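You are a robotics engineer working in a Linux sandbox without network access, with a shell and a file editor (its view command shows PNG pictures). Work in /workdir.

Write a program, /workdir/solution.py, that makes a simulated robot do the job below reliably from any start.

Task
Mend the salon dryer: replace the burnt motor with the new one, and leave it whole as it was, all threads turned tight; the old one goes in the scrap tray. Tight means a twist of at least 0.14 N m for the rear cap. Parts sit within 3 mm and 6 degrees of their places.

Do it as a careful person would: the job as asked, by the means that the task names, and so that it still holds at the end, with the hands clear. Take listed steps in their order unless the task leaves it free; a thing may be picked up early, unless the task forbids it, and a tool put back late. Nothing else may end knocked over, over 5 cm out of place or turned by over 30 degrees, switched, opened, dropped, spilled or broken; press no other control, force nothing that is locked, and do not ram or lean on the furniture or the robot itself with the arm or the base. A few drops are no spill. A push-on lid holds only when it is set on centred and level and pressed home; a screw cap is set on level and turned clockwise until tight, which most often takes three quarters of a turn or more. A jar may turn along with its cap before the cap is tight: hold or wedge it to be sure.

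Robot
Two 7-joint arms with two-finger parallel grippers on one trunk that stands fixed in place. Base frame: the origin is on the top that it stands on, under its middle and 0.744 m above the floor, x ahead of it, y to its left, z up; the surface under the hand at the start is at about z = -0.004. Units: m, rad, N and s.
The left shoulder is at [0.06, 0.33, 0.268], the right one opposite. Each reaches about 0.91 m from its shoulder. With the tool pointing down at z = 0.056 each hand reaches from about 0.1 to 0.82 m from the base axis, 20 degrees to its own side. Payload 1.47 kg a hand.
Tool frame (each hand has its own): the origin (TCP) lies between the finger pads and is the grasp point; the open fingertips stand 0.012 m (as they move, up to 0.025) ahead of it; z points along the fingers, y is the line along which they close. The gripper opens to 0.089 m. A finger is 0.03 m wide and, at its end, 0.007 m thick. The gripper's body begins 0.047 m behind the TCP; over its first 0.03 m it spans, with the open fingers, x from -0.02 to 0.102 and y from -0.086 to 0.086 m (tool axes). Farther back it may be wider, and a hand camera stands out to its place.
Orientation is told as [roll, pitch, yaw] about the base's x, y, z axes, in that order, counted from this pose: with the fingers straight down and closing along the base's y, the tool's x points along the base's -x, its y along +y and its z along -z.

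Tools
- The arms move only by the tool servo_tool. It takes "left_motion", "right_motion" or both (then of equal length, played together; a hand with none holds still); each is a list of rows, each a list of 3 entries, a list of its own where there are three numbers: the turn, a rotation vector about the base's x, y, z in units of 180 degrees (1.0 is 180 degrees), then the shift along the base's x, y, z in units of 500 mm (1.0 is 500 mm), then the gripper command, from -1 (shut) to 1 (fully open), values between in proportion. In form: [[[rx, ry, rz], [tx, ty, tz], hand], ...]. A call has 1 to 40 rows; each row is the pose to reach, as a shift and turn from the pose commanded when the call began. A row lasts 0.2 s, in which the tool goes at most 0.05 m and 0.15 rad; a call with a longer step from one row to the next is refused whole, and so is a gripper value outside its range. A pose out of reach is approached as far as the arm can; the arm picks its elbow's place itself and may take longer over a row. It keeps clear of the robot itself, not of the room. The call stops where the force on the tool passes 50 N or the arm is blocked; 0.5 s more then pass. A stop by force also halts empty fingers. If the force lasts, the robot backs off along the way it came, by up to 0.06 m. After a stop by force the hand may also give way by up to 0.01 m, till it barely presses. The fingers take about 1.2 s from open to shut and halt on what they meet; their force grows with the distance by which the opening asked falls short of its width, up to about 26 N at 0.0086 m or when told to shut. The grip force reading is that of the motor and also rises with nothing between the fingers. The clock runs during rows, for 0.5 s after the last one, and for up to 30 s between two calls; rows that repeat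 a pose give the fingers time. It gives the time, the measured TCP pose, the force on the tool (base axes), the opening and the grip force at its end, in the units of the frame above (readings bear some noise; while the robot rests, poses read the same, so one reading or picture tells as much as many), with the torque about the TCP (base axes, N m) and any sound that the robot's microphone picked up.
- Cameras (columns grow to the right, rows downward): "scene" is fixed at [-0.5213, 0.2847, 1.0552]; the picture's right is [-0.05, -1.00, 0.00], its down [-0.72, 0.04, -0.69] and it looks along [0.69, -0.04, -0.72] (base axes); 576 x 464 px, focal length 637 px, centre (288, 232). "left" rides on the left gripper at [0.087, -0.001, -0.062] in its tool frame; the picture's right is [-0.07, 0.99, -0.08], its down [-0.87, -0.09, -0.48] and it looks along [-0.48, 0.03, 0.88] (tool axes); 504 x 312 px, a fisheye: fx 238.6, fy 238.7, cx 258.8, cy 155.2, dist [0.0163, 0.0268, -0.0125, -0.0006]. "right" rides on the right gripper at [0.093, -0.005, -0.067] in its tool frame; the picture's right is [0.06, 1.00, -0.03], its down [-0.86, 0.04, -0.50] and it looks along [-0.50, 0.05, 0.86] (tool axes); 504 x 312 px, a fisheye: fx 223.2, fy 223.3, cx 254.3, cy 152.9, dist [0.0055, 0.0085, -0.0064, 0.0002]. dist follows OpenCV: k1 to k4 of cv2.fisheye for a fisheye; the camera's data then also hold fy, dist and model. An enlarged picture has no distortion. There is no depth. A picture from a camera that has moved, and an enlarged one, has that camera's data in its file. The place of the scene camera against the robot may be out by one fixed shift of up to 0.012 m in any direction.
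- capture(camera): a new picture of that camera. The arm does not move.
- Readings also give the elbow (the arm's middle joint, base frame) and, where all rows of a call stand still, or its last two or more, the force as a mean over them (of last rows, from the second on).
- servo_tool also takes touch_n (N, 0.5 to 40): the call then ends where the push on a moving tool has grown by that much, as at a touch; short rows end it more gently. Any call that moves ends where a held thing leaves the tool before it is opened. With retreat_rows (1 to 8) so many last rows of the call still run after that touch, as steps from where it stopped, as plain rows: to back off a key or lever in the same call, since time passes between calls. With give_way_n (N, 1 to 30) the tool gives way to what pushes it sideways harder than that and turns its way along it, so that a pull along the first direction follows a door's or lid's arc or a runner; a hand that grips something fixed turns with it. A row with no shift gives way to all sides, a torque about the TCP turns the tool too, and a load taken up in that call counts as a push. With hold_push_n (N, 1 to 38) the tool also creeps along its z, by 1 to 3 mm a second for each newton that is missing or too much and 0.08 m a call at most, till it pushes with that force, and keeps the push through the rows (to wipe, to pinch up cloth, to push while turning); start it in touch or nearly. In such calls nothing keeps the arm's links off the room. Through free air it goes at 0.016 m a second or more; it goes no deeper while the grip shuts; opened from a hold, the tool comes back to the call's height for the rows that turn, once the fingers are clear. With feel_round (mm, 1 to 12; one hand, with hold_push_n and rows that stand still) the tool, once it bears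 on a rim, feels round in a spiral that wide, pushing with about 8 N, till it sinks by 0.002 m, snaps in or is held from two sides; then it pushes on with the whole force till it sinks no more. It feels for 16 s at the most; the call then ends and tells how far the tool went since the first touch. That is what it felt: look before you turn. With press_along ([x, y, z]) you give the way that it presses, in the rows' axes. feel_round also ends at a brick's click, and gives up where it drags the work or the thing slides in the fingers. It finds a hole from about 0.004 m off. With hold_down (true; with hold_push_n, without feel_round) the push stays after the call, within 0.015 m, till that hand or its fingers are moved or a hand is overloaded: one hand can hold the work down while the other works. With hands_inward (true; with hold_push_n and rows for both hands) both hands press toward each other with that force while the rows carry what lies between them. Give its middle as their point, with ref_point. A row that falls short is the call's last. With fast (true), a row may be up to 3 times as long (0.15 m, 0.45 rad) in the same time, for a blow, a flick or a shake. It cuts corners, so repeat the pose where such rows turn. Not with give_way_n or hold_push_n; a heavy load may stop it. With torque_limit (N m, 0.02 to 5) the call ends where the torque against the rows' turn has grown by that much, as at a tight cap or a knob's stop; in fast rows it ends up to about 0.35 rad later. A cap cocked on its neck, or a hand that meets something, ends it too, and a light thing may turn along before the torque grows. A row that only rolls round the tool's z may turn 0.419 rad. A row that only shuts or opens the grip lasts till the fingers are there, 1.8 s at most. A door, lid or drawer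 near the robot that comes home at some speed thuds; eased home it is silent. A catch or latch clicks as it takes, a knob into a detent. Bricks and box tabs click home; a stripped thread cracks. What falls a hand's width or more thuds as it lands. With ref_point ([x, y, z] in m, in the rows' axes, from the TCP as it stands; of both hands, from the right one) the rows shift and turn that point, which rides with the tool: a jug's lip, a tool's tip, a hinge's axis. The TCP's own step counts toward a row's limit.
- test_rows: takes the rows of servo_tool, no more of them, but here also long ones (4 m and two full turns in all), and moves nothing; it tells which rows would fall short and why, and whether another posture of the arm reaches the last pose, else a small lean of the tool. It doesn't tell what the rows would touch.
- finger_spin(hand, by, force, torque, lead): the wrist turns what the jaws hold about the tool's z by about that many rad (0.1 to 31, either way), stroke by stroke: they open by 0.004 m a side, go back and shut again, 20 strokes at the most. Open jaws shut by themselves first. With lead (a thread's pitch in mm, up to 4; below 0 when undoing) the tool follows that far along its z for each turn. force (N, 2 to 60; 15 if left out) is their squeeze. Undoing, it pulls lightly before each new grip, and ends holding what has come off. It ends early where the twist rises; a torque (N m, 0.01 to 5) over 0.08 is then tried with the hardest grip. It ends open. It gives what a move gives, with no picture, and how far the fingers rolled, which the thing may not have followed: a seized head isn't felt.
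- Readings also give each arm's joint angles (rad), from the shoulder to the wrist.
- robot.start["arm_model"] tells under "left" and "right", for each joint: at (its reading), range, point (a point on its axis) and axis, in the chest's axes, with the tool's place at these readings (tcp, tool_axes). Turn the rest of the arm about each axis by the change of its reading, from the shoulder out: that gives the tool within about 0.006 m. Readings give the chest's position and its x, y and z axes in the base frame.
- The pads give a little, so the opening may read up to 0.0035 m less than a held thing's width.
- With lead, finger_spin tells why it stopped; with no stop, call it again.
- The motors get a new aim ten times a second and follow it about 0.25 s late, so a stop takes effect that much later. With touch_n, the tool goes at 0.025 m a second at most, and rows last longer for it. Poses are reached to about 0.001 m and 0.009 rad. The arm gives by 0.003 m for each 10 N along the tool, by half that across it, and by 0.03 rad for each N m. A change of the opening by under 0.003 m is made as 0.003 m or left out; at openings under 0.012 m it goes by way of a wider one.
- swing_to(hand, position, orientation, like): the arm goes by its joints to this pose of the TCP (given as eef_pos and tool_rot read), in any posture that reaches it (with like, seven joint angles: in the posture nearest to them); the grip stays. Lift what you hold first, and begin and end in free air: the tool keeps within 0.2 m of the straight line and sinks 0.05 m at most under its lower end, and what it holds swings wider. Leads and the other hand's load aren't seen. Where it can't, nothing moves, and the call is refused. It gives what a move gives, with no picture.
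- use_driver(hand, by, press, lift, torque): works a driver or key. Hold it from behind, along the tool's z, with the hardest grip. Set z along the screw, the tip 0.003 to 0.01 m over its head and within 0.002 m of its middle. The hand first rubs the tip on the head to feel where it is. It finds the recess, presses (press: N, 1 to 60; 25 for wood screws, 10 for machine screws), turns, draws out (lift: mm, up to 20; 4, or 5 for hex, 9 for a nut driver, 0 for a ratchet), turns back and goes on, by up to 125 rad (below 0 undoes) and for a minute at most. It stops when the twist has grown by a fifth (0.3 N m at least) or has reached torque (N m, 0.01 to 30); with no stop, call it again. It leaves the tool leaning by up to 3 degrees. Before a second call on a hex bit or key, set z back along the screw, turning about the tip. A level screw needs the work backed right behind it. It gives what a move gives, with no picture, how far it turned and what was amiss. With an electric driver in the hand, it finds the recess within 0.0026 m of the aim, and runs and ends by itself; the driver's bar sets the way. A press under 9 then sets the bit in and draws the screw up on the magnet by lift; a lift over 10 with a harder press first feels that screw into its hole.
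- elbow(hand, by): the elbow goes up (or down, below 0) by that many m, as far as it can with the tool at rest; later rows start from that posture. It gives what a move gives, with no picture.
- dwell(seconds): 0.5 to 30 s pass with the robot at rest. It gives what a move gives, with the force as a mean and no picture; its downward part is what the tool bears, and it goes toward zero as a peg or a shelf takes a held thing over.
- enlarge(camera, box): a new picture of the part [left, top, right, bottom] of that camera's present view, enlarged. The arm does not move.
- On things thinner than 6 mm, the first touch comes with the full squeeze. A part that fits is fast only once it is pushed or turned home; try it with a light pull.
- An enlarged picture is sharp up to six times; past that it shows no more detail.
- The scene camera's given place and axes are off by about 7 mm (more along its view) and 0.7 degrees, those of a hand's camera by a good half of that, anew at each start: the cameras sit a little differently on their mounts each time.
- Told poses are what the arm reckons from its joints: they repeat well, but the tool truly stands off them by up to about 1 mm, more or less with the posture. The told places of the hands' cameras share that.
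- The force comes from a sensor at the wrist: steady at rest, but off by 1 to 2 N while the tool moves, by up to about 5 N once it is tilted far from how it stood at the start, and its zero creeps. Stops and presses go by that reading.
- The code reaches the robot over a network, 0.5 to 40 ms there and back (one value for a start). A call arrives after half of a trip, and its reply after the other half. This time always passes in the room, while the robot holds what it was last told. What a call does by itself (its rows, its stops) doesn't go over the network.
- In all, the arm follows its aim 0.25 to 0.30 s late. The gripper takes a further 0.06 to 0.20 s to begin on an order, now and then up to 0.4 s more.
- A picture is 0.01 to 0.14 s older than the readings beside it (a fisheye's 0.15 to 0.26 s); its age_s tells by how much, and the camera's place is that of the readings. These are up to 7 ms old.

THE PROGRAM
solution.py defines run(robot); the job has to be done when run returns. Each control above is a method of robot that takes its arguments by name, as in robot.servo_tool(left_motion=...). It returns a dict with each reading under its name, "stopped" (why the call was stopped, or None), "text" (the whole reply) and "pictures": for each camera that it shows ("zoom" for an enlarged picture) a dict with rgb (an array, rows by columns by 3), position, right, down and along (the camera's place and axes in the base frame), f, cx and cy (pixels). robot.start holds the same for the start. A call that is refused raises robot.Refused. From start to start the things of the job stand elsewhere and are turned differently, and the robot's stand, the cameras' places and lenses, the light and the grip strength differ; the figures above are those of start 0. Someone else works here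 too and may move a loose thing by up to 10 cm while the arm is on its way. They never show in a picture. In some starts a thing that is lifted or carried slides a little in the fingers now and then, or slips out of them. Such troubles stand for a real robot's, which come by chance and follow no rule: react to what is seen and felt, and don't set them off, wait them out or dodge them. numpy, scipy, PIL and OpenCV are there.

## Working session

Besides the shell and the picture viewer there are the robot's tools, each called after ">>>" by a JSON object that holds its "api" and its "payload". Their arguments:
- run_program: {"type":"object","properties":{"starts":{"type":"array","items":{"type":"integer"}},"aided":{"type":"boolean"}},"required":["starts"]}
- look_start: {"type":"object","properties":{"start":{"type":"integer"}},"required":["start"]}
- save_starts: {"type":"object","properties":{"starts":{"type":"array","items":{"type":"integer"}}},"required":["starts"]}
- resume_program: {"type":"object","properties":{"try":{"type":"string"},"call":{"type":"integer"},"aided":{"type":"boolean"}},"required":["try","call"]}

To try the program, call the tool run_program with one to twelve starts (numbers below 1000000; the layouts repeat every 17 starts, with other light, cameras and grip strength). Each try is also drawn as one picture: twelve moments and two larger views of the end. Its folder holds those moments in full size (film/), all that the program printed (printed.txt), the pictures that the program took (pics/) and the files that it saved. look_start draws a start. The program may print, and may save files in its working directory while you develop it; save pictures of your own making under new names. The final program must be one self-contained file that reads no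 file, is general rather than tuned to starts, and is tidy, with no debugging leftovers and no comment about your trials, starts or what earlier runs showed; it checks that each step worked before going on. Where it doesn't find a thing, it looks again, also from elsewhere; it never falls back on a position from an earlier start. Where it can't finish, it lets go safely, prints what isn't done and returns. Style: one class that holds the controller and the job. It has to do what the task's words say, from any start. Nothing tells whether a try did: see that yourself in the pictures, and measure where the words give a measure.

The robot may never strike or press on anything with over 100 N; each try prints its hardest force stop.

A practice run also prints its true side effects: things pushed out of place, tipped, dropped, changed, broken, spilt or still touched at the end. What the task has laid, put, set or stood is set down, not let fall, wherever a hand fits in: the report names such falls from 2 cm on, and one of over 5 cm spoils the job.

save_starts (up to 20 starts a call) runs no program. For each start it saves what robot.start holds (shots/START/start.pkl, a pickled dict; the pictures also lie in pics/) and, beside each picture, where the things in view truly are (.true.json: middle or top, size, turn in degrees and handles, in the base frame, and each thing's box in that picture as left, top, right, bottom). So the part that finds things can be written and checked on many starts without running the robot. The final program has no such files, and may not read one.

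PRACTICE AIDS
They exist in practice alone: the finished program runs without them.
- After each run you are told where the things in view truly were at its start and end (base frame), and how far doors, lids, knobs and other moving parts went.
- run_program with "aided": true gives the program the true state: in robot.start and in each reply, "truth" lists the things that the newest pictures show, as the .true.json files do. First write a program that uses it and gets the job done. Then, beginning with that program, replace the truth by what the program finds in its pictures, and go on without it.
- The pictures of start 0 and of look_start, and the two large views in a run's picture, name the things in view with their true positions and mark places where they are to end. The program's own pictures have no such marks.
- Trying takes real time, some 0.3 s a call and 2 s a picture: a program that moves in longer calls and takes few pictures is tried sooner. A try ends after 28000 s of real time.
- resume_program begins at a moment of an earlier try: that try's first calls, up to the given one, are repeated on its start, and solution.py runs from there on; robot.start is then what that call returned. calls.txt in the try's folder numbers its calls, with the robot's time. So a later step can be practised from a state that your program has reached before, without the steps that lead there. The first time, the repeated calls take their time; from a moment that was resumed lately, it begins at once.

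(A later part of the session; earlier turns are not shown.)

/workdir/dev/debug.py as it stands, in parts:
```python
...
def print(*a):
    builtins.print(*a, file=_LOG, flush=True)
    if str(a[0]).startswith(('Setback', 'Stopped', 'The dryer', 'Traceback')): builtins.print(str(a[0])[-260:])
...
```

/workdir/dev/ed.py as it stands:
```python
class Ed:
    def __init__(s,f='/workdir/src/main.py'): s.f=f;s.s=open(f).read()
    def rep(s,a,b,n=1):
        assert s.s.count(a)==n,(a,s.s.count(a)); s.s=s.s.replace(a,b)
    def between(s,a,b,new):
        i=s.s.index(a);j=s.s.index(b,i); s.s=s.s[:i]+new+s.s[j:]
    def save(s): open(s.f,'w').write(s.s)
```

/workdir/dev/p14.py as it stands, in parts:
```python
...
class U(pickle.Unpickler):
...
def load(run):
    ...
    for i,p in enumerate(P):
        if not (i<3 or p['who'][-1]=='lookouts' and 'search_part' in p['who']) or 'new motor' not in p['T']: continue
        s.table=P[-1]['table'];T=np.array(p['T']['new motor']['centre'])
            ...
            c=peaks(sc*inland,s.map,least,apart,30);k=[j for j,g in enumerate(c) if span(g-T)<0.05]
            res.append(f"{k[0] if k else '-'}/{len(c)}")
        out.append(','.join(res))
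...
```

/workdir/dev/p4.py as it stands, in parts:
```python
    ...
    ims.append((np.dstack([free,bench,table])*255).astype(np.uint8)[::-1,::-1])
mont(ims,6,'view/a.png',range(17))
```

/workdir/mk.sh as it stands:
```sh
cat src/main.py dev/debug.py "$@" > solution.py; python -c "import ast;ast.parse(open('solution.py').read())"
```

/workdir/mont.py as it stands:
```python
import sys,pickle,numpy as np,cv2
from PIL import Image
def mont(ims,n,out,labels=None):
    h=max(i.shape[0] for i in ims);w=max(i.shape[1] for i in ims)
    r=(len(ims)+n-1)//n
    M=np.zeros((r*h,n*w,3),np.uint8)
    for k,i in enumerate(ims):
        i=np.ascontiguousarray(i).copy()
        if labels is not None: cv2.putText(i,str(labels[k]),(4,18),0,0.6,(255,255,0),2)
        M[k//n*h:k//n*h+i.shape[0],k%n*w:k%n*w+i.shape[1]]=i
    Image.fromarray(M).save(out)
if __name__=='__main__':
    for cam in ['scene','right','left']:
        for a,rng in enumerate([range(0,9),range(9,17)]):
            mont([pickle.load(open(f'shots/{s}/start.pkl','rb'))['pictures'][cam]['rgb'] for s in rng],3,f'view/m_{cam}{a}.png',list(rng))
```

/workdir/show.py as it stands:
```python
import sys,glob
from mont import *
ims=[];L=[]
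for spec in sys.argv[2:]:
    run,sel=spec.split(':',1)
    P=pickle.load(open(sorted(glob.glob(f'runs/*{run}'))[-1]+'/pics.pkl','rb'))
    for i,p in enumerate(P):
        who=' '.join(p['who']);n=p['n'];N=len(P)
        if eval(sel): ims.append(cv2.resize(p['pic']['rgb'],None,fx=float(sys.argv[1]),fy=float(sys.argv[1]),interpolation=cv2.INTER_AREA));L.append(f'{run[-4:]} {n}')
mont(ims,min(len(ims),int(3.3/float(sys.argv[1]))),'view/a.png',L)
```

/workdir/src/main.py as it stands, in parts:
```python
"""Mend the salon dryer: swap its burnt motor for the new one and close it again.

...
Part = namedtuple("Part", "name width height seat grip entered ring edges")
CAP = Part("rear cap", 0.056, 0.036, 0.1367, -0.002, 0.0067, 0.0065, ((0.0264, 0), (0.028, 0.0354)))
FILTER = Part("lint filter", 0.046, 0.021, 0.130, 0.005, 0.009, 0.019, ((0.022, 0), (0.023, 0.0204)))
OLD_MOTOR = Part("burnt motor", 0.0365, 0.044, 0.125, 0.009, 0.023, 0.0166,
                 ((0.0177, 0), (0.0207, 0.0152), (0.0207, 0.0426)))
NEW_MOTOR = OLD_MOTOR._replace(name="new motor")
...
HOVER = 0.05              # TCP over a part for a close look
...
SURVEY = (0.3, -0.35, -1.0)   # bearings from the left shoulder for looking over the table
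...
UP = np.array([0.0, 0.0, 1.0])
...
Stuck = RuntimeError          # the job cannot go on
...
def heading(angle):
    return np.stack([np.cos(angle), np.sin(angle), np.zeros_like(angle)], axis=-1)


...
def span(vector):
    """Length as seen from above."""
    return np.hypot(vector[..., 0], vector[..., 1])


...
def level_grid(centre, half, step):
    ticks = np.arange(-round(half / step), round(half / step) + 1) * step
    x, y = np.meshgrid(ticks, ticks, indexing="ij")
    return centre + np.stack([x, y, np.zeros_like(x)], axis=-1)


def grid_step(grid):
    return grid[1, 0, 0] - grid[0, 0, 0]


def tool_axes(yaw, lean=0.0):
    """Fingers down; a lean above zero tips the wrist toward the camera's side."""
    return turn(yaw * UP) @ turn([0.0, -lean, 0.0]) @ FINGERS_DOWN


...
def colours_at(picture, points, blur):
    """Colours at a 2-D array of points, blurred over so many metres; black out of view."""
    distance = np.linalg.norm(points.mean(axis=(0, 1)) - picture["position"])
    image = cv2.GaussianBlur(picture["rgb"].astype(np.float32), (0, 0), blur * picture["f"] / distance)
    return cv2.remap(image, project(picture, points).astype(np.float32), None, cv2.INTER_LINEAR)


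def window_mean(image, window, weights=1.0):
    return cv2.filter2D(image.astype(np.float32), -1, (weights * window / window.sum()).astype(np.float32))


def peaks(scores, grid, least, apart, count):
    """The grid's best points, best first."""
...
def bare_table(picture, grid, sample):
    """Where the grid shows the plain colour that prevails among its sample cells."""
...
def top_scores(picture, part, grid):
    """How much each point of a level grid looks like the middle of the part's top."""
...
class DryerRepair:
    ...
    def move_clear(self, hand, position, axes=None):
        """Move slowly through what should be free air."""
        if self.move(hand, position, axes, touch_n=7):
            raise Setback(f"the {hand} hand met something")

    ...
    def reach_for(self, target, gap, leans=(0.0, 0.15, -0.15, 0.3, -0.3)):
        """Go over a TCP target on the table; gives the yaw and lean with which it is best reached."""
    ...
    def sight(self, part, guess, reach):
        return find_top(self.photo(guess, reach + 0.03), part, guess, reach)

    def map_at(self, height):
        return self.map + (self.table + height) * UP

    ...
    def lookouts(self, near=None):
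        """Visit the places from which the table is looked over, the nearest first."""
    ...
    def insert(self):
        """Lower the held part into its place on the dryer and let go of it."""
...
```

```bash
cd /workdir && cat > dev/p15.py <<'EOF'
import sys;sys.path.insert(0,'dev')
from p14 import *
for run in sorted(sum([glob.glob(g) for g in sys.argv[1:]],[])):
    s,P=load(run);part=NEW_MOTOR;out=[];acc=True;lastT=None
    for i,p in enumerate(P):
        if not (p['who'][-1]=='lookouts' and 'search_part' in p['who']) or 'new motor' not in p['T']: continue
        s.table=P[-1]['table'];T=np.array(p['T']['new motor']['centre'])
        if T[2]>0.05: continue
        if lastT is None or span(T-lastT)>0.005: acc=np.ones(s.map.shape[:2],bool);out.append('|')
        lastT=T
        r = span(level_grid(0.0, 0.06, grid_step(s.map)))
        grid=s.map_at(part.height / 2)
        clutter = ~bare_table(p['pic'], grid, s.free)
        acc&=clutter
        vis=colours_at(p['pic'],grid,0.003).max(axis=-1)>0
        inland=(ndimage.distance_transform_edt(s.bench)*0.004>0.02)&(span(s.map-[0.06,0.33,0])<0.7)&vis
        for n in('rear cap','lint filter','burnt motor'): inland&=span(s.map-p['T'][n]['centre'])>0.035
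        res=[]
        for c0,w,least,apart in((clutter,1,0.2,0.06),(acc,1,0.1,0.06),(acc,0.5,0.4,0.06)):
            sc=window_mean(c0, r < 0.024) - w*window_mean(c0, (r > 0.04) & (r < 0.06))
            c=peaks(sc*inland,s.map,least,apart,30);k=[j for j,g in enumerate(c) if span(g-T)<0.05]
            res.append(f"{k[0] if k else '-'}/{len(c)}")
        out.append(','.join(res))
    print(run[5:],' '.join(out))
EOF
python dev/p15.py 'runs/02[89]*' 'runs/019*'
```

```text
019_start0 | 0/30,0/30,1/30
019_start1 
019_start13 
019_start2 
019_start4 | 12/30,12/30,10/30 0/30,2/30,12/30
019_start5 | -/30,-/30,-/30 -/30,22/30,21/30 0/30,1/30,2/30
019_start6 | 24/30,24/30,23/30 -/30,27/30,24/30 1/30,0/30,0/30 -/30,0/30,0/30 2/30,0/30,0/30
019_start9 
028_start0 | 5/30,5/30,13/30 4/30,6/30,20/30 7/30,16/30,28/30 6/30,16/30,25/30 1/30,18/30,26/30
028_start1 | 10/30,10/30,9/30 -/30,16/30,16/30 3/30,4/30,17/30
028_start13 | -/30,-/30,-/30 12/30,18/30,15/30 -/30,4/30,3/30 27/30,4/30,4/30 -/30,19/30,23/30 10/25,0/26,0/22 19/30,0/30,0/30
028_start14 | 7/30,7/30,19/30 -/30,-/30,-/30 2/30,-/30,-/30 | 0/30,0/30,0/30
028_start16 | 8/30,8/30,8/30 -/30,13/30,12/30 16/30,2/30,2/30 18/30,2/30,2/30 13/30,0/24,0/21 24/30,0/26,0/23 14/30,0/25,0/21
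028_start2 | 10/30,10/30,8/30 1/30,0/30,0/30
028_start7 | 2/30,2/30,5/30
028_start9 | 1/30,1/30,3/30
029_start10 | 26/30,26/30,23/30 0/30,2/30,5/30 | 0/30,0/30,0/30
029_start11 | 14/30,14/30,14/30 10/26,11/30,11/29 8/30,6/30,8/30 12/30,8/30,8/25 9/30,11/30,11/26 9/30,12/30,12/26 10/19,5/17,6/14
029_start12 | 1/30,1/30,7/30
029_start13 | 0/30,0/30,1/30
029_start14 | 4/30,4/30,10/30
029_start15 
029_start16 | 0/30,0/30,1/30
029_start18 | 0/30,0/30,0/30 | 0/30,0/30,0/30
029_start7 | 1/30,1/30,1/30 | 15/30,15/30,20/30 2/30,8/30,17/30
029_start8 | 0/30,0/30,1/30
```

```bash
cd /workdir && cat > dev/p16.py <<'EOF'
import sys;sys.path.insert(0,'dev')
from p14 import *
rows=[]
for run in ['runs/029_start11','runs/028_start14']:
    s,P=load(run);part=NEW_MOTOR;ims=[]
    for i,p in enumerate(P):
        if not (p['who'][-1]=='lookouts' and 'search_part' in p['who']) or len(ims)>=4: continue
        s.table=P[-1]['table'];T=np.array(p['T']['new motor']['centre'])
        grid=s.map_at(part.height / 2)
        clutter = ~bare_table(p['pic'], grid, s.free)
        im=colours_at(p['pic'],grid,0.001).astype(np.uint8)
        c=np.dstack([clutter*200,clutter*200,s.bench*120]).astype(np.uint8)
        c[np.abs(span(s.map-T)-0.04)<0.002]=(255,0,0)
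        ims+= [im[::-1,::-1],c[::-1,::-1]]
    rows.append(np.hstack(ims))
cv2.imwrite('view/a.png',np.vstack(rows)[...,::-1])
EOF
python dev/p16.py
```

```text
(no output)
```

View /workdir/view/a.png

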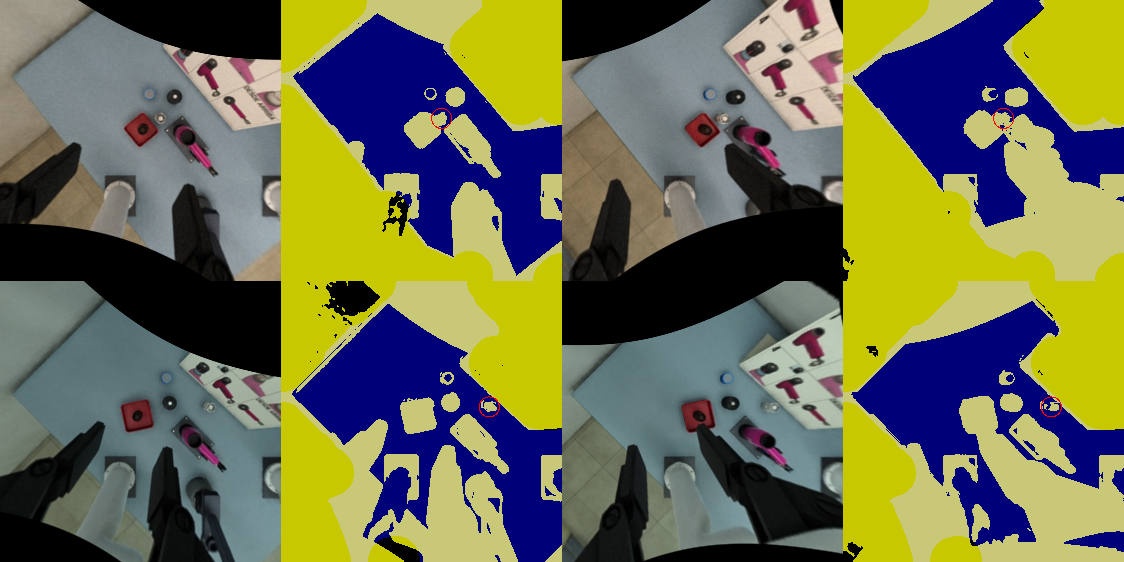

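```bash
cd /workdir && cat > dev/p15.py <<'EOF'
import sys;sys.path.insert(0,'dev')
from p14 import *
part={'n':NEW_MOTOR,'f':FILTER,'c':CAP,'o':OLD_MOTOR}[sys.argv[1]]
tot=collections.defaultdict(list)
for run in sorted(sum([glob.glob(g) for g in sys.argv[2:]],[])):
    s,P=load(run);out=[]
    for i,p in enumerate(P):
        if not (p['who'][-1]=='lookouts' and 'search_part' in p['who']) or part.name not in p['T']: continue
        s.table=P[-1]['table'];T=np.array(p['T'][part.name]['centre'])
        if T[2]>0.05: continue
        r = span(level_grid(0.0, 0.06, grid_step(s.map)))
        grid=s.map_at(part.height / 2)
        clutter = ~bare_table(p['pic'], grid, s.free)
        inland=s.bench&(span(s.map-[0.06,0.33,0])<0.7)
        fine = level_grid(s.map_at(part.height).mean(axis=(0, 1)), 0.56, 0.002)
        like=ndimage.maximum_filter(top_scores(p['pic'],part,fine),5)[::2,::2]
        c,su=window_mean(clutter, r < 0.024),window_mean(clutter, (r > 0.04) & (r < 0.06))
        res=[]
        for j,(sc,least) in enumerate(((c-su,0.2),(like,0.15),(c-su+2*like,0.4),(c-su+4*like,0.8))):
            cs=peaks(sc*inland,s.map,least,0.06,30);k=[j for j,g in enumerate(cs) if span(g-T)<0.05]
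            res.append(f"{k[0] if k else '-'}");tot[j].append(k[0] if k else 99)
        out.append(','.join(res))
    if out and len(sys.argv[1])and sys.argv[1]=='n':print(run[5:],' '.join(out))
for j in tot: print(j,len(tot[j]),[np.sum(np.array(tot[j])<k) for k in(1,3,7,14)])
EOF
for k in n f c o; do python dev/p15.py $k 'runs/02[89]*' 'runs/019*' > /tmp/o$k & done; wait; cat /tmp/on /tmp/of /tmp/oc /tmp/oo
```

```text
019_start0 2,0,1,0
019_start4 14,2,4,4 1,0,1,0
019_start5 -,13,24,21 -,9,23,18 1,14,0,0
019_start6 28,3,-,19 -,1,-,8 2,-,2,1 -,2,-,17 4,18,3,1
028_start0 7,1,1,1 8,0,1,0 10,0,0,0 8,1,1,0 3,0,1,0
028_start1 13,-,17,27 -,-,25,27 4,0,1,0
028_start13 -,-,-,- 16,-,18,19 -,-,-,- -,-,-,- -,-,-,- 12,-,12,- 19,15,25,-
028_start14 8,0,1,1 -,0,1,1 3,0,1,0 1,0,0,0
028_start16 11,2,4,3 -,-,-,- 17,-,24,29 21,-,18,20 15,-,-,- 25,-,-,- 14,0,4,2
028_start2 12,2,3,2 2,1,0,0
028_start7 3,1,0,0
028_start9 3,1,1,0
029_start10 -,2,3,2 1,0,0,0 0,0,0,0
029_start11 16,0,1,0 12,1,1,2 11,0,0,0 15,1,1,0 11,1,1,0 14,0,2,1 11,12,7,6
029_start12 2,0,1,0
029_start13 1,1,1,1
029_start14 5,2,1,1
029_start16 1,3,1,1
029_start18 1,0,0,0 1,1,0,1
029_start7 2,0,0,0 17,0,1,0 3,1,0,0
029_start8 1,0,0,0
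0 61 [np.int64(1), np.int64(15), np.int64(23), np.int64(36)]
1 61 [np.int64(21), np.int64(39), np.int64(41), np.int64(44)]
2 61 [np.int64(13), np.int64(35), np.int64(41), np.int64(43)]
3 61 [np.int64(25), np.int64(39), np.int64(42), np.int64(43)]
0 62 [np.int64(8), np.int64(22), np.int64(45), np.int64(57)]
1 62 [np.int64(54), np.int64(59), np.int64(59), np.int64(60)]
2 62 [np.int64(56), np.int64(56), np.int64(59), np.int64(60)]
3 62 [np.int64(55), np.int64(57), np.int64(60), np.int64(60)]
0 69 [np.int64(60), np.int64(67), np.int64(67), np.int64(69)]
1 69 [np.int64(69), np.int64(69), np.int64(69), np.int64(69)]
2 69 [np.int64(69), np.int64(69), np.int64(69), np.int64(69)]
3 69 [np.int64(69), np.int64(69), np.int64(69), np.int64(69)]
0 76 [np.int64(0), np.int64(0), np.int64(4), np.int64(16)]
1 76 [np.int64(41), np.int64(66), np.int64(69), np.int64(71)]
2 76 [np.int64(0), np.int64(1), np.int64(14), np.int64(36)]
3 76 [np.int64(4), np.int64(31), np.int64(49), np.int64(61)]
```

```bash
cd /workdir && cat > /tmp/e4.py <<'EOF'
import sys; sys.path.insert(0,'/workdir/dev')
from ed import Ed
e=Ed()
e.between('    def search_dryer','    def tray_in','''    def top_map(self, picture, part, height):
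        """How much each cell of the map looks like the part's top, so high over the table."""
        fine = level_grid(self.map_at(height).mean(axis=(0, 1)), MAP_REACH, grid_step(self.map) / 2)
        return ndimage.maximum_filter(top_scores(picture, part, fine), 7)[::2, ::2]

    def search_dryer(self, pictures):
        """The cap's top. The leaflet shows one too, but not in one place in all pictures."""
        inland = ndimage.distance_transform_edt(self.bench) * grid_step(self.map) > 0.035
        scores = np.mean([self.top_map(picture, CAP, CAP.seat) for picture in pictures], axis=0)
        for _ in self.lookouts():
            for guess in peaks(scores * inland, self.map_at(CAP.seat), 0.2, 0.04, 3):
                top = self.sight(CAP, guess, 0.03)
                if top is not None:
                    return top
        raise Stuck("the dryer is not to be seen")

    def search_part(self, part, near):
        """Look closely at every small or round thing on the table until the part turns up."""
        r, height = span(level_grid(0.0, 0.06, grid_step(self.map))), part.height * self.scale
        for picture in self.lookouts(near):
            clutter = ~bare_table(picture, self.map_at(height / 2), self.free)
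            scores = (window_mean(clutter, r < 0.024) - window_mean(clutter, (r > 0.04) & (r < 0.06))
                      + 4 * self.top_map(picture, part, height))
            for guess in peaks(scores * self.bench, self.map_at(height), 0.6, 0.06, 9):
                top = self.sight(part, guess, 0.06)
                if top is not None:
                    return top
        raise Stuck(f"the {part.name} is not to be seen standing on the table")

''')
e.rep('heading(SURVEY[1]), 0.56, 0.004)','heading(SURVEY[1]), MAP_REACH, 0.004)')
e.rep('''TRIES = 5
''','''MAP_REACH = 0.56          # from the middle of the table's map to its sides
TRIES = 5
''')
e.rep('''    def reach_for(self, target, gap, leans=(0.0, 0.15, -0.15, 0.3, -0.3)):
        """Go over a TCP target on the table; gives the yaw and lean with which it is best reached."""
''','''    def reach_for(self, target, gap, leans=(0.0, 0.15, -0.15, 0.3, -0.3), shunned=()):
        """Go over a TCP target on the table; gives the yaw and lean with which it is best reached,
        if possible away from the shunned yaws."""
''')
e.rep('''            return min(room.min(initial=1.0), 0.03) - 0.03 * abs(way[1]) - 0.001 * abs(way[0] - middle)
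''','''            return (min(room.min(initial=1.0), 0.03) - 0.03 * abs(way[1]) - 0.001 * abs(way[0] - middle)
                    - 0.01 * sum(abs(way[0] - yaw) < 0.7 for yaw in shunned))
''')
e.rep('''        top = near = self.places.pop(part, None)
        for _ in range(TRIES):''','''        top = near = self.places.pop(part, None)
        blind = []      # yaws from which it did not show
        for _ in range(TRIES):''')
e.rep('''self.gap["left"])
            top = self.sight(part, guess, 0.11)
            if top is None or span(top - guess) > 0.005:
                continue
            self.move_clear("left", top + HOVER * UP, tool_axes(yaw, lean))
            top = self.sight(part, top, 0.012)
            if top is not None:
                break
        else:
''','''self.gap["left"], shunned=blind)
            top = self.sight(part, guess, 0.11)
            if top is not None and span(top - guess) < 0.005:
                self.move_clear("left", top + HOVER * UP, tool_axes(yaw, lean))
                top = self.sight(part, top, 0.012)
                if top is not None:
                    break
            if top is None:
                blind.append(yaw)
        else:
''')
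e.save()
EOF
python /tmp/e4.py && sh mk.sh
```

```text
(no output)
```

>>> {"api": "run_program", "payload": {"starts": [10,11,13,15,14,3,4,5,6,17], "aided": true}}

```text
start 10: the program ran to its end; ended at 541 s after 310 calls; force stops 0; side effects: none; picture: runs/030_start10/film.png
truly, at the start (base frame, m): new motor middle [0.218, 0.034, 0.013], turned 138.0 degrees; lint filter middle [0.336, 0.213, 0.111], turned -86.0 degrees; rear cap middle [0.336, 0.213, 0.11], turned 54.0 degrees; scrap top [0.266, 0.431, -0.005], turned -87.0 degrees; salon dryer middle [0.342, 0.134, 0.048], turned -86.0 degrees; leaflet middle [0.557, 0.277, 0.134], turned -97.0 degrees; scrap tray middle [0.266, 0.431, 0.004], turned -87.0 degrees
truly, at the end (base frame, m): new motor middle [0.336, 0.212, 0.094], turned 20.0 degrees; lint filter middle [0.336, 0.212, 0.111], turned -76.0 degrees; rear cap middle [0.336, 0.213, 0.109], turned -122.0 degrees; burnt motor middle [0.267, 0.428, 0.017], turned -153.0 degrees; scrap top [0.266, 0.431, -0.005], turned -87.0 degrees; salon dryer middle [0.341, 0.134, 0.048], turned -86.0 degrees; leaflet middle [0.557, 0.277, 0.134], turned -97.0 degrees; scrap tray middle [0.266, 0.431, 0.004], turned -87.0 degrees
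The dryer is mended.

start 11: the program ran to its end; ended at 497 s after 282 calls; force stops 0; side effects: none; picture: runs/030_start11/film.png
truly, at the start (base frame, m): new motor middle [0.383, 0.164, 0.021], turned -89.0 degrees; lint filter middle [0.323, 0.078, 0.121], turned -141.0 degrees; rear cap middle [0.323, 0.078, 0.121], turned 27.0 degrees; scrap top [0.335, 0.241, 0.002], turned -141.0 degrees; leaflet middle [0.571, -0.074, 0.142], turned -140.0 degrees; salon dryer middle [0.26, 0.027, 0.056], turned -141.0 degrees; scrap tray middle [0.335, 0.241, 0.011], turned -141.0 degrees
truly, at the end (base frame, m): new motor middle [0.323, 0.076, 0.103], turned 22.0 degrees; lint filter middle [0.323, 0.076, 0.121], turned -142.0 degrees; rear cap middle [0.323, 0.077, 0.119], turned -79.0 degrees; burnt motor middle [0.339, 0.234, 0.025], turned 161.0 degrees; scrap top [0.335, 0.241, 0.002], turned -141.0 degrees; salon dryer middle [0.259, 0.027, 0.056], turned -142.0 degrees; scrap tray middle [0.335, 0.241, 0.011], turned -141.0 degrees; leaflet middle [0.571, -0.074, 0.142], turned -140.0 degrees
The dryer is mended.

start 13: the program ran to its end; ended at 512 s after 291 calls; force stops 0; side effects: none; picture: runs/030_start13/film.png
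truly, at the start (base frame, m): new motor middle [0.015, 0.188, 0.014], turned 25.0 degrees; lint filter middle [0.324, 0.128, 0.108], turned -136.0 degrees; rear cap middle [0.324, 0.128, 0.108], turned 32.0 degrees; scrap top [0.378, 0.291, -0.003], turned -133.0 degrees; leaflet middle [0.465, 0.025, 0.123], turned -140.0 degrees; salon dryer middle [0.27, 0.075, 0.048], turned -136.0 degrees; scrap tray middle [0.378, 0.291, 0.006], turned -133.0 degrees
truly, at the end (base frame, m): new motor middle [0.324, 0.127, 0.092], turned 179.0 degrees; lint filter middle [0.324, 0.127, 0.108], turned -147.0 degrees; rear cap middle [0.324, 0.128, 0.107], turned 174.0 degrees; burnt motor middle [0.384, 0.29, 0.018], turned 170.0 degrees; scrap top [0.378, 0.291, -0.003], turned -133.0 degrees; salon dryer middle [0.269, 0.075, 0.048], turned -136.0 degrees; leaflet middle [0.465, 0.025, 0.123], turned -140.0 degrees; scrap tray middle [0.378, 0.291, 0.006], turned -133.0 degrees
The dryer is mended.

start 15: the program ran to its end; ended at 496 s after 294 calls; force stops 0; side effects: none; picture: runs/030_start15/film.png
truly, at the start (base frame, m): new motor middle [0.104, 0.1, 0.016], turned 33.0 degrees; lint filter middle [0.325, 0.114, 0.11], turned -139.0 degrees; rear cap middle [0.325, 0.114, 0.109], turned -11.0 degrees; scrap top [0.345, 0.294, -0.001], turned -83.0 degrees; salon dryer middle [0.268, 0.065, 0.05], turned -139.0 degrees; leaflet middle [0.476, -0.095, 0.123], turned -145.0 degrees; scrap tray middle [0.345, 0.294, 0.008], turned -83.0 degrees
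truly, at the end (base frame, m): new motor middle [0.325, 0.113, 0.093], turned 168.0 degrees; lint filter middle [0.325, 0.113, 0.11], turned -139.0 degrees; rear cap middle [0.325, 0.114, 0.108], turned 109.0 degrees; burnt motor middle [0.352, 0.296, 0.02], turned 170.0 degrees; scrap top [0.345, 0.294, -0.001], turned -83.0 degrees; salon dryer middle [0.268, 0.065, 0.05], turned -139.0 degrees; leaflet middle [0.476, -0.095, 0.123], turned -145.0 degrees; scrap tray middle [0.345, 0.294, 0.008], turned -83.0 degrees
The dryer is mended.

start 14: the program ran to its end; ended at 515 s after 296 calls; force stops 0; side effects: none; picture: runs/030_start14/film.png
truly, at the start (base frame, m): new motor middle [0.353, -0.027, 0.018], turned 27.0 degrees; lint filter middle [0.248, 0.055, 0.113], turned -135.0 degrees; rear cap middle [0.248, 0.055, 0.112], turned 21.0 degrees; scrap top [0.314, 0.257, 0.001], turned -168.0 degrees; leaflet middle [0.457, -0.119, 0.121], turned -133.0 degrees; scrap tray middle [0.314, 0.257, 0.01], turned -168.0 degrees; salon dryer middle [0.194, 0.001, 0.052], turned -135.0 degrees
truly, at the end (base frame, m): new motor middle [0.248, 0.054, 0.096], turned -27.0 degrees; lint filter middle [0.248, 0.054, 0.113], turned -136.0 degrees; rear cap middle [0.248, 0.055, 0.111], turned -73.0 degrees; burnt motor middle [0.316, 0.264, 0.022], turned 166.0 degrees; scrap top [0.314, 0.257, 0.001], turned -168.0 degrees; salon dryer middle [0.194, 0.001, 0.052], turned -136.0 degrees; leaflet middle [0.457, -0.119, 0.121], turned -133.0 degrees; scrap tray middle [0.314, 0.257, 0.01], turned -168.0 degrees
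The dryer is mended.

start 3: the program ran to its end; ended at 506 s after 292 calls; force stops 0; side effects: none; picture: runs/030_start3/film.png
truly, at the start (base frame, m): new motor middle [0.226, 0.195, 0.014], turned 29.0 degrees; lint filter middle [0.356, 0.145, 0.109], turned -128.0 degrees; rear cap middle [0.356, 0.145, 0.108], turned -10.0 degrees; scrap top [0.274, 0.311, -0.003], turned -120.0 degrees; leaflet middle [0.514, -0.002, 0.131], turned -139.0 degrees; salon dryer middle [0.309, 0.085, 0.048], turned -128.0 degrees; scrap tray middle [0.274, 0.311, 0.005], turned -120.0 degrees
truly, at the end (base frame, m): new motor middle [0.357, 0.144, 0.092], turned 168.0 degrees; lint filter middle [0.356, 0.144, 0.109], turned -128.0 degrees; rear cap middle [0.356, 0.144, 0.107], turned 151.0 degrees; burnt motor middle [0.281, 0.308, 0.018], turned 171.0 degrees; scrap top [0.274, 0.311, -0.003], turned -120.0 degrees; salon dryer middle [0.308, 0.085, 0.048], turned -129.0 degrees; leaflet middle [0.514, -0.002, 0.131], turned -139.0 degrees; scrap tray middle [0.274, 0.311, 0.005], turned -120.0 degrees
The dryer is mended.

start 4: the program ran to its end; ended at 512 s after 303 calls; force stops 0; side effects: none; picture: runs/030_start4/film.png
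truly, at the start (base frame, m): new motor middle [0.186, 0.085, 0.014], turned 172.0 degrees; lint filter middle [0.347, 0.214, 0.111], turned -90.0 degrees; rear cap middle [0.347, 0.214, 0.11], turned 43.0 degrees; scrap top [0.241, 0.384, -0.005], turned -119.0 degrees; salon dryer middle [0.347, 0.135, 0.048], turned -90.0 degrees; leaflet middle [0.601, 0.088, 0.13], turned -94.0 degrees; scrap tray middle [0.241, 0.384, 0.003], turned -119.0 degrees
truly, at the end (base frame, m): new motor middle [0.348, 0.214, 0.094], turned -36.0 degrees; lint filter middle [0.348, 0.214, 0.111], turned -97.0 degrees; rear cap middle [0.348, 0.214, 0.109], turned -18.0 degrees; burnt motor middle [0.247, 0.38, 0.017], turned -165.0 degrees; scrap top [0.241, 0.384, -0.005], turned -119.0 degrees; salon dryer middle [0.347, 0.135, 0.048], turned -91.0 degrees; leaflet middle [0.601, 0.088, 0.13], turned -94.0 degrees; scrap tray middle [0.241, 0.384, 0.003], turned -119.0 degrees
The dryer is mended.

start 5: the program ran to its end; ended at 499 s after 292 calls; force stops 0; side effects: none; picture: runs/030_start5/film.png
truly, at the start (base frame, m): new motor middle [0.076, 0.135, 0.017], turned -68.0 degrees; lint filter middle [0.292, 0.141, 0.117], turned -130.0 degrees; rear cap middle [0.292, 0.141, 0.116], turned -12.0 degrees; scrap top [0.272, 0.315, -0.001], turned -123.0 degrees; leaflet middle [0.474, 0.039, 0.133], turned -143.0 degrees; salon dryer middle [0.24, 0.08, 0.053], turned -130.0 degrees; scrap tray middle [0.272, 0.315, 0.008], turned -123.0 degrees
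truly, at the end (base frame, m): new motor middle [0.292, 0.139, 0.099], turned 67.0 degrees; lint filter middle [0.292, 0.139, 0.117], turned -130.0 degrees; rear cap middle [0.292, 0.14, 0.115], turned 120.0 degrees; burnt motor middle [0.276, 0.314, 0.021], turned 174.0 degrees; scrap top [0.272, 0.315, -0.001], turned -123.0 degrees; salon dryer middle [0.239, 0.079, 0.053], turned -131.0 degrees; leaflet middle [0.474, 0.039, 0.133], turned -143.0 degrees; scrap tray middle [0.272, 0.315, 0.008], turned -123.0 degrees
The dryer is mended.

start 6: the program ran to its end; ended at 540 s after 358 calls; force stops 0; side effects: none; picture: runs/030_start6/film.png
truly, at the start (base frame, m): new motor middle [0.036, 0.107, 0.012], turned 162.0 degrees; lint filter middle [0.323, 0.16, 0.107], turned -129.0 degrees; rear cap middle [0.323, 0.16, 0.106], turned -129.0 degrees; scrap top [0.267, 0.302, -0.005], turned -119.0 degrees; salon dryer middle [0.275, 0.101, 0.046], turned -129.0 degrees; leaflet middle [0.454, -0.052, 0.128], turned -109.0 degrees; scrap tray middle [0.267, 0.302, 0.004], turned -119.0 degrees
truly, at the end (base frame, m): new motor middle [0.324, 0.159, 0.09], turned 30.0 degrees; lint filter middle [0.324, 0.159, 0.107], turned -129.0 degrees; rear cap middle [0.324, 0.16, 0.106], turned 93.0 degrees; burnt motor middle [0.271, 0.307, 0.016], turned 176.0 degrees; scrap top [0.267, 0.302, -0.005], turned -119.0 degrees; salon dryer middle [0.275, 0.101, 0.046], turned -130.0 degrees; leaflet middle [0.454, -0.052, 0.128], turned -109.0 degrees; scrap tray middle [0.267, 0.302, 0.004], turned -119.0 degrees
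The dryer is mended.

start 17: the program ran to its end; ended at 487 s after 284 calls; force stops 0; side effects: none; picture: runs/030_start17/film.png
truly, at the start (base frame, m): new motor middle [0.321, 0.059, 0.018], turned -73.0 degrees; lint filter middle [0.247, 0.111, 0.117], turned -133.0 degrees; rear cap middle [0.247, 0.111, 0.116], turned -46.0 degrees; scrap top [0.235, 0.308, 0.0], turned -78.0 degrees; leaflet middle [0.495, 0.006, 0.139], turned -134.0 degrees; scrap tray middle [0.235, 0.308, 0.009], turned -78.0 degrees; salon dryer middle [0.192, 0.053, 0.054], turned -133.0 degrees
truly, at the end (base frame, m): new motor middle [0.247, 0.11, 0.1], turned -28.0 degrees; lint filter middle [0.247, 0.11, 0.118], turned -122.0 degrees; rear cap middle [0.247, 0.111, 0.116], turned -142.0 degrees; burnt motor middle [0.25, 0.311, 0.022], turned 176.0 degrees; scrap top [0.235, 0.308, 0.0], turned -78.0 degrees; salon dryer middle [0.192, 0.053, 0.054], turned -134.0 degrees; leaflet middle [0.495, 0.006, 0.139], turned -134.0 degrees; scrap tray middle [0.235, 0.308, 0.009], turned -78.0 degrees
The dryer is mended.
```

```bash
cd /workdir && python - <<'EOF'
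import sys;sys.path.insert(0,'dev')
from p14 import *
P=U(open('runs/030_start11/pics.pkl','rb')).load()
for i,p in enumerate(P): print(i,p['n'],p['who'][-3:],p['pic']['rgb'].shape)
EOF
```

```text
0 5 ['run', 'attempt', 'survey'] (312, 504, 3)
1 8 ['run', 'attempt', 'survey'] (312, 504, 3)
2 11 ['run', 'attempt', 'survey'] (312, 504, 3)
3 14 ['survey', 'search_dryer', 'lookouts'] (312, 504, 3)
4 16 ['survey', 'search_dryer', 'sight'] (504, 504, 3)
5 19 ['survey', 'calibrate', 'view'] (504, 504, 3)
6 22 ['survey', 'calibrate', 'view'] (504, 504, 3)
7 25 ['survey', 'calibrate', 'view'] (504, 504, 3)
8 28 ['survey', 'calibrate', 'view'] (504, 504, 3)
9 31 ['survey', 'calibrate', 'view'] (504, 504, 3)
10 38 ['survey', 'calibrate', 'view'] (504, 504, 3)
11 43 ['attempt', 'measure_table', 'free_spot'] (312, 504, 3)
12 72 ['remove', 'put_aside', 'free_spot'] (312, 504, 3)
13 112 ['rock_off_filter', '<genexpr>', 'sight'] (504, 504, 3)
14 116 ['remove', 'put_aside', 'free_spot'] (312, 504, 3)
15 137 ['run', 'attempt', 'scrap_old_motor'] (312, 504, 3)
16 143 ['attempt', 'scrap_old_motor', 'sight'] (504, 504, 3)
17 145 ['run', 'attempt', 'scrap_old_motor'] (312, 504, 3)
18 150 ['pick_up', 'search_part', 'lookouts'] (312, 504, 3)
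19 152 ['pick_up', 'search_part', 'sight'] (504, 504, 3)
20 157 ['set_in', 'pick_up', 'sight'] (504, 504, 3)
21 160 ['set_in', 'pick_up', 'sight'] (504, 504, 3)
22 166 ['set_in', 'look_down_on', 'sight'] (504, 504, 3)
23 169 ['set_in', 'insert', 'look_in_hand'] (504, 504, 3)
24 181 ['push_in', 'look_down_on', 'sight'] (504, 504, 3)
25 186 ['set_in', 'pick_up', 'sight'] (504, 504, 3)
26 189 ['set_in', 'pick_up', 'sight'] (504, 504, 3)
27 195 ['set_in', 'look_down_on', 'sight'] (504, 504, 3)
28 198 ['set_in', 'insert', 'look_in_hand'] (504, 504, 3)
29 210 ['push_in', 'look_down_on', 'sight'] (504, 504, 3)
30 215 ['set_in', 'pick_up', 'sight'] (504, 504, 3)
31 218 ['set_in', 'pick_up', 'sight'] (504, 504, 3)
32 224 ['set_in', 'look_down_on', 'sight'] (504, 504, 3)
33 227 ['set_in', 'insert', 'look_in_hand'] (504, 504, 3)
```

View /workdir/runs/030_start11/film.png

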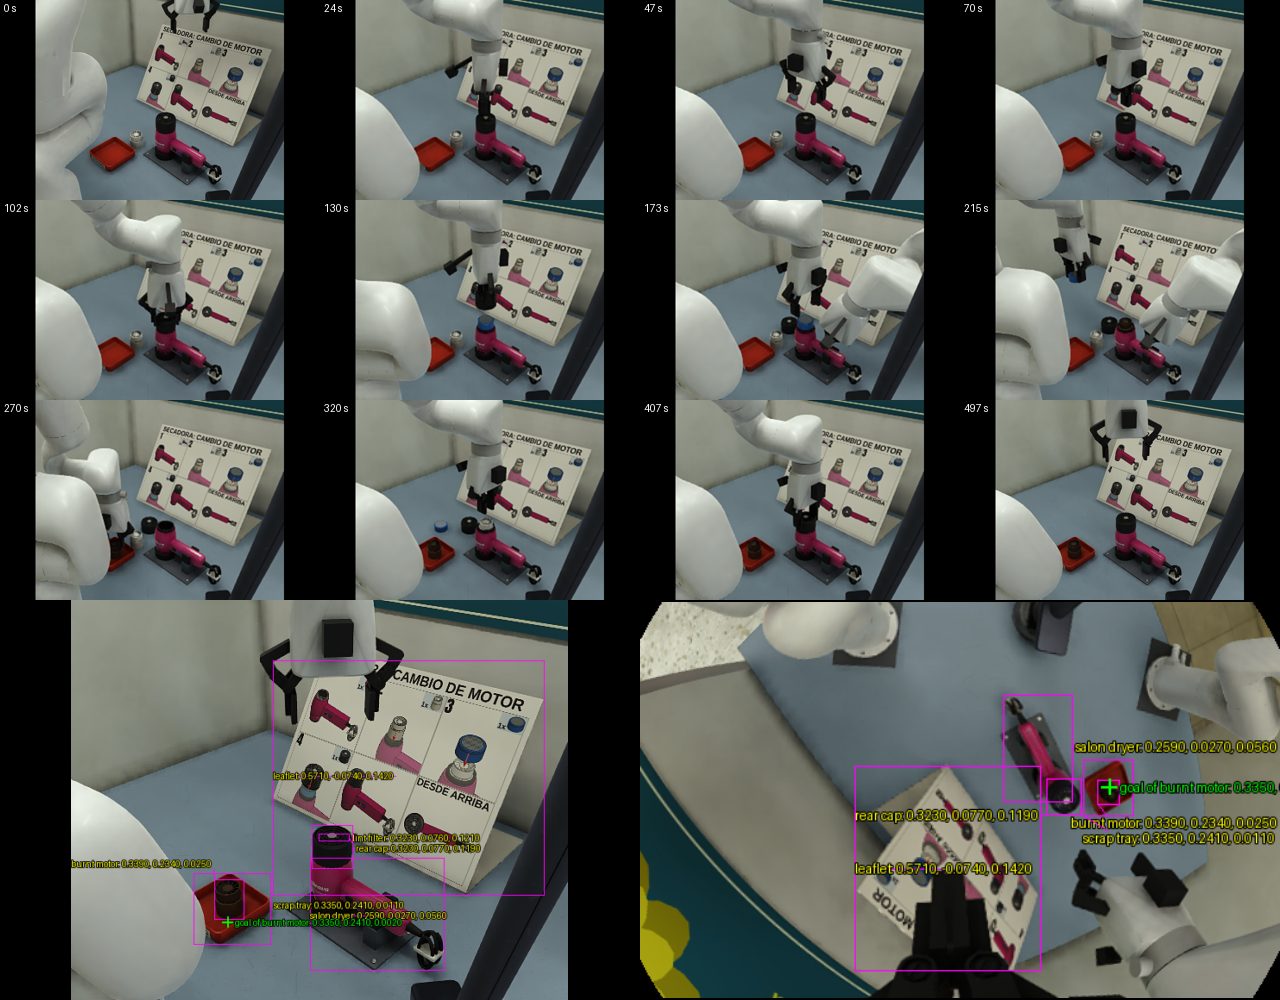

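```bash
cd /workdir && python show.py 0.8 "030_start11:n in (38,112,160,166,169,181,189,210)"
```

```text
(no output)
```

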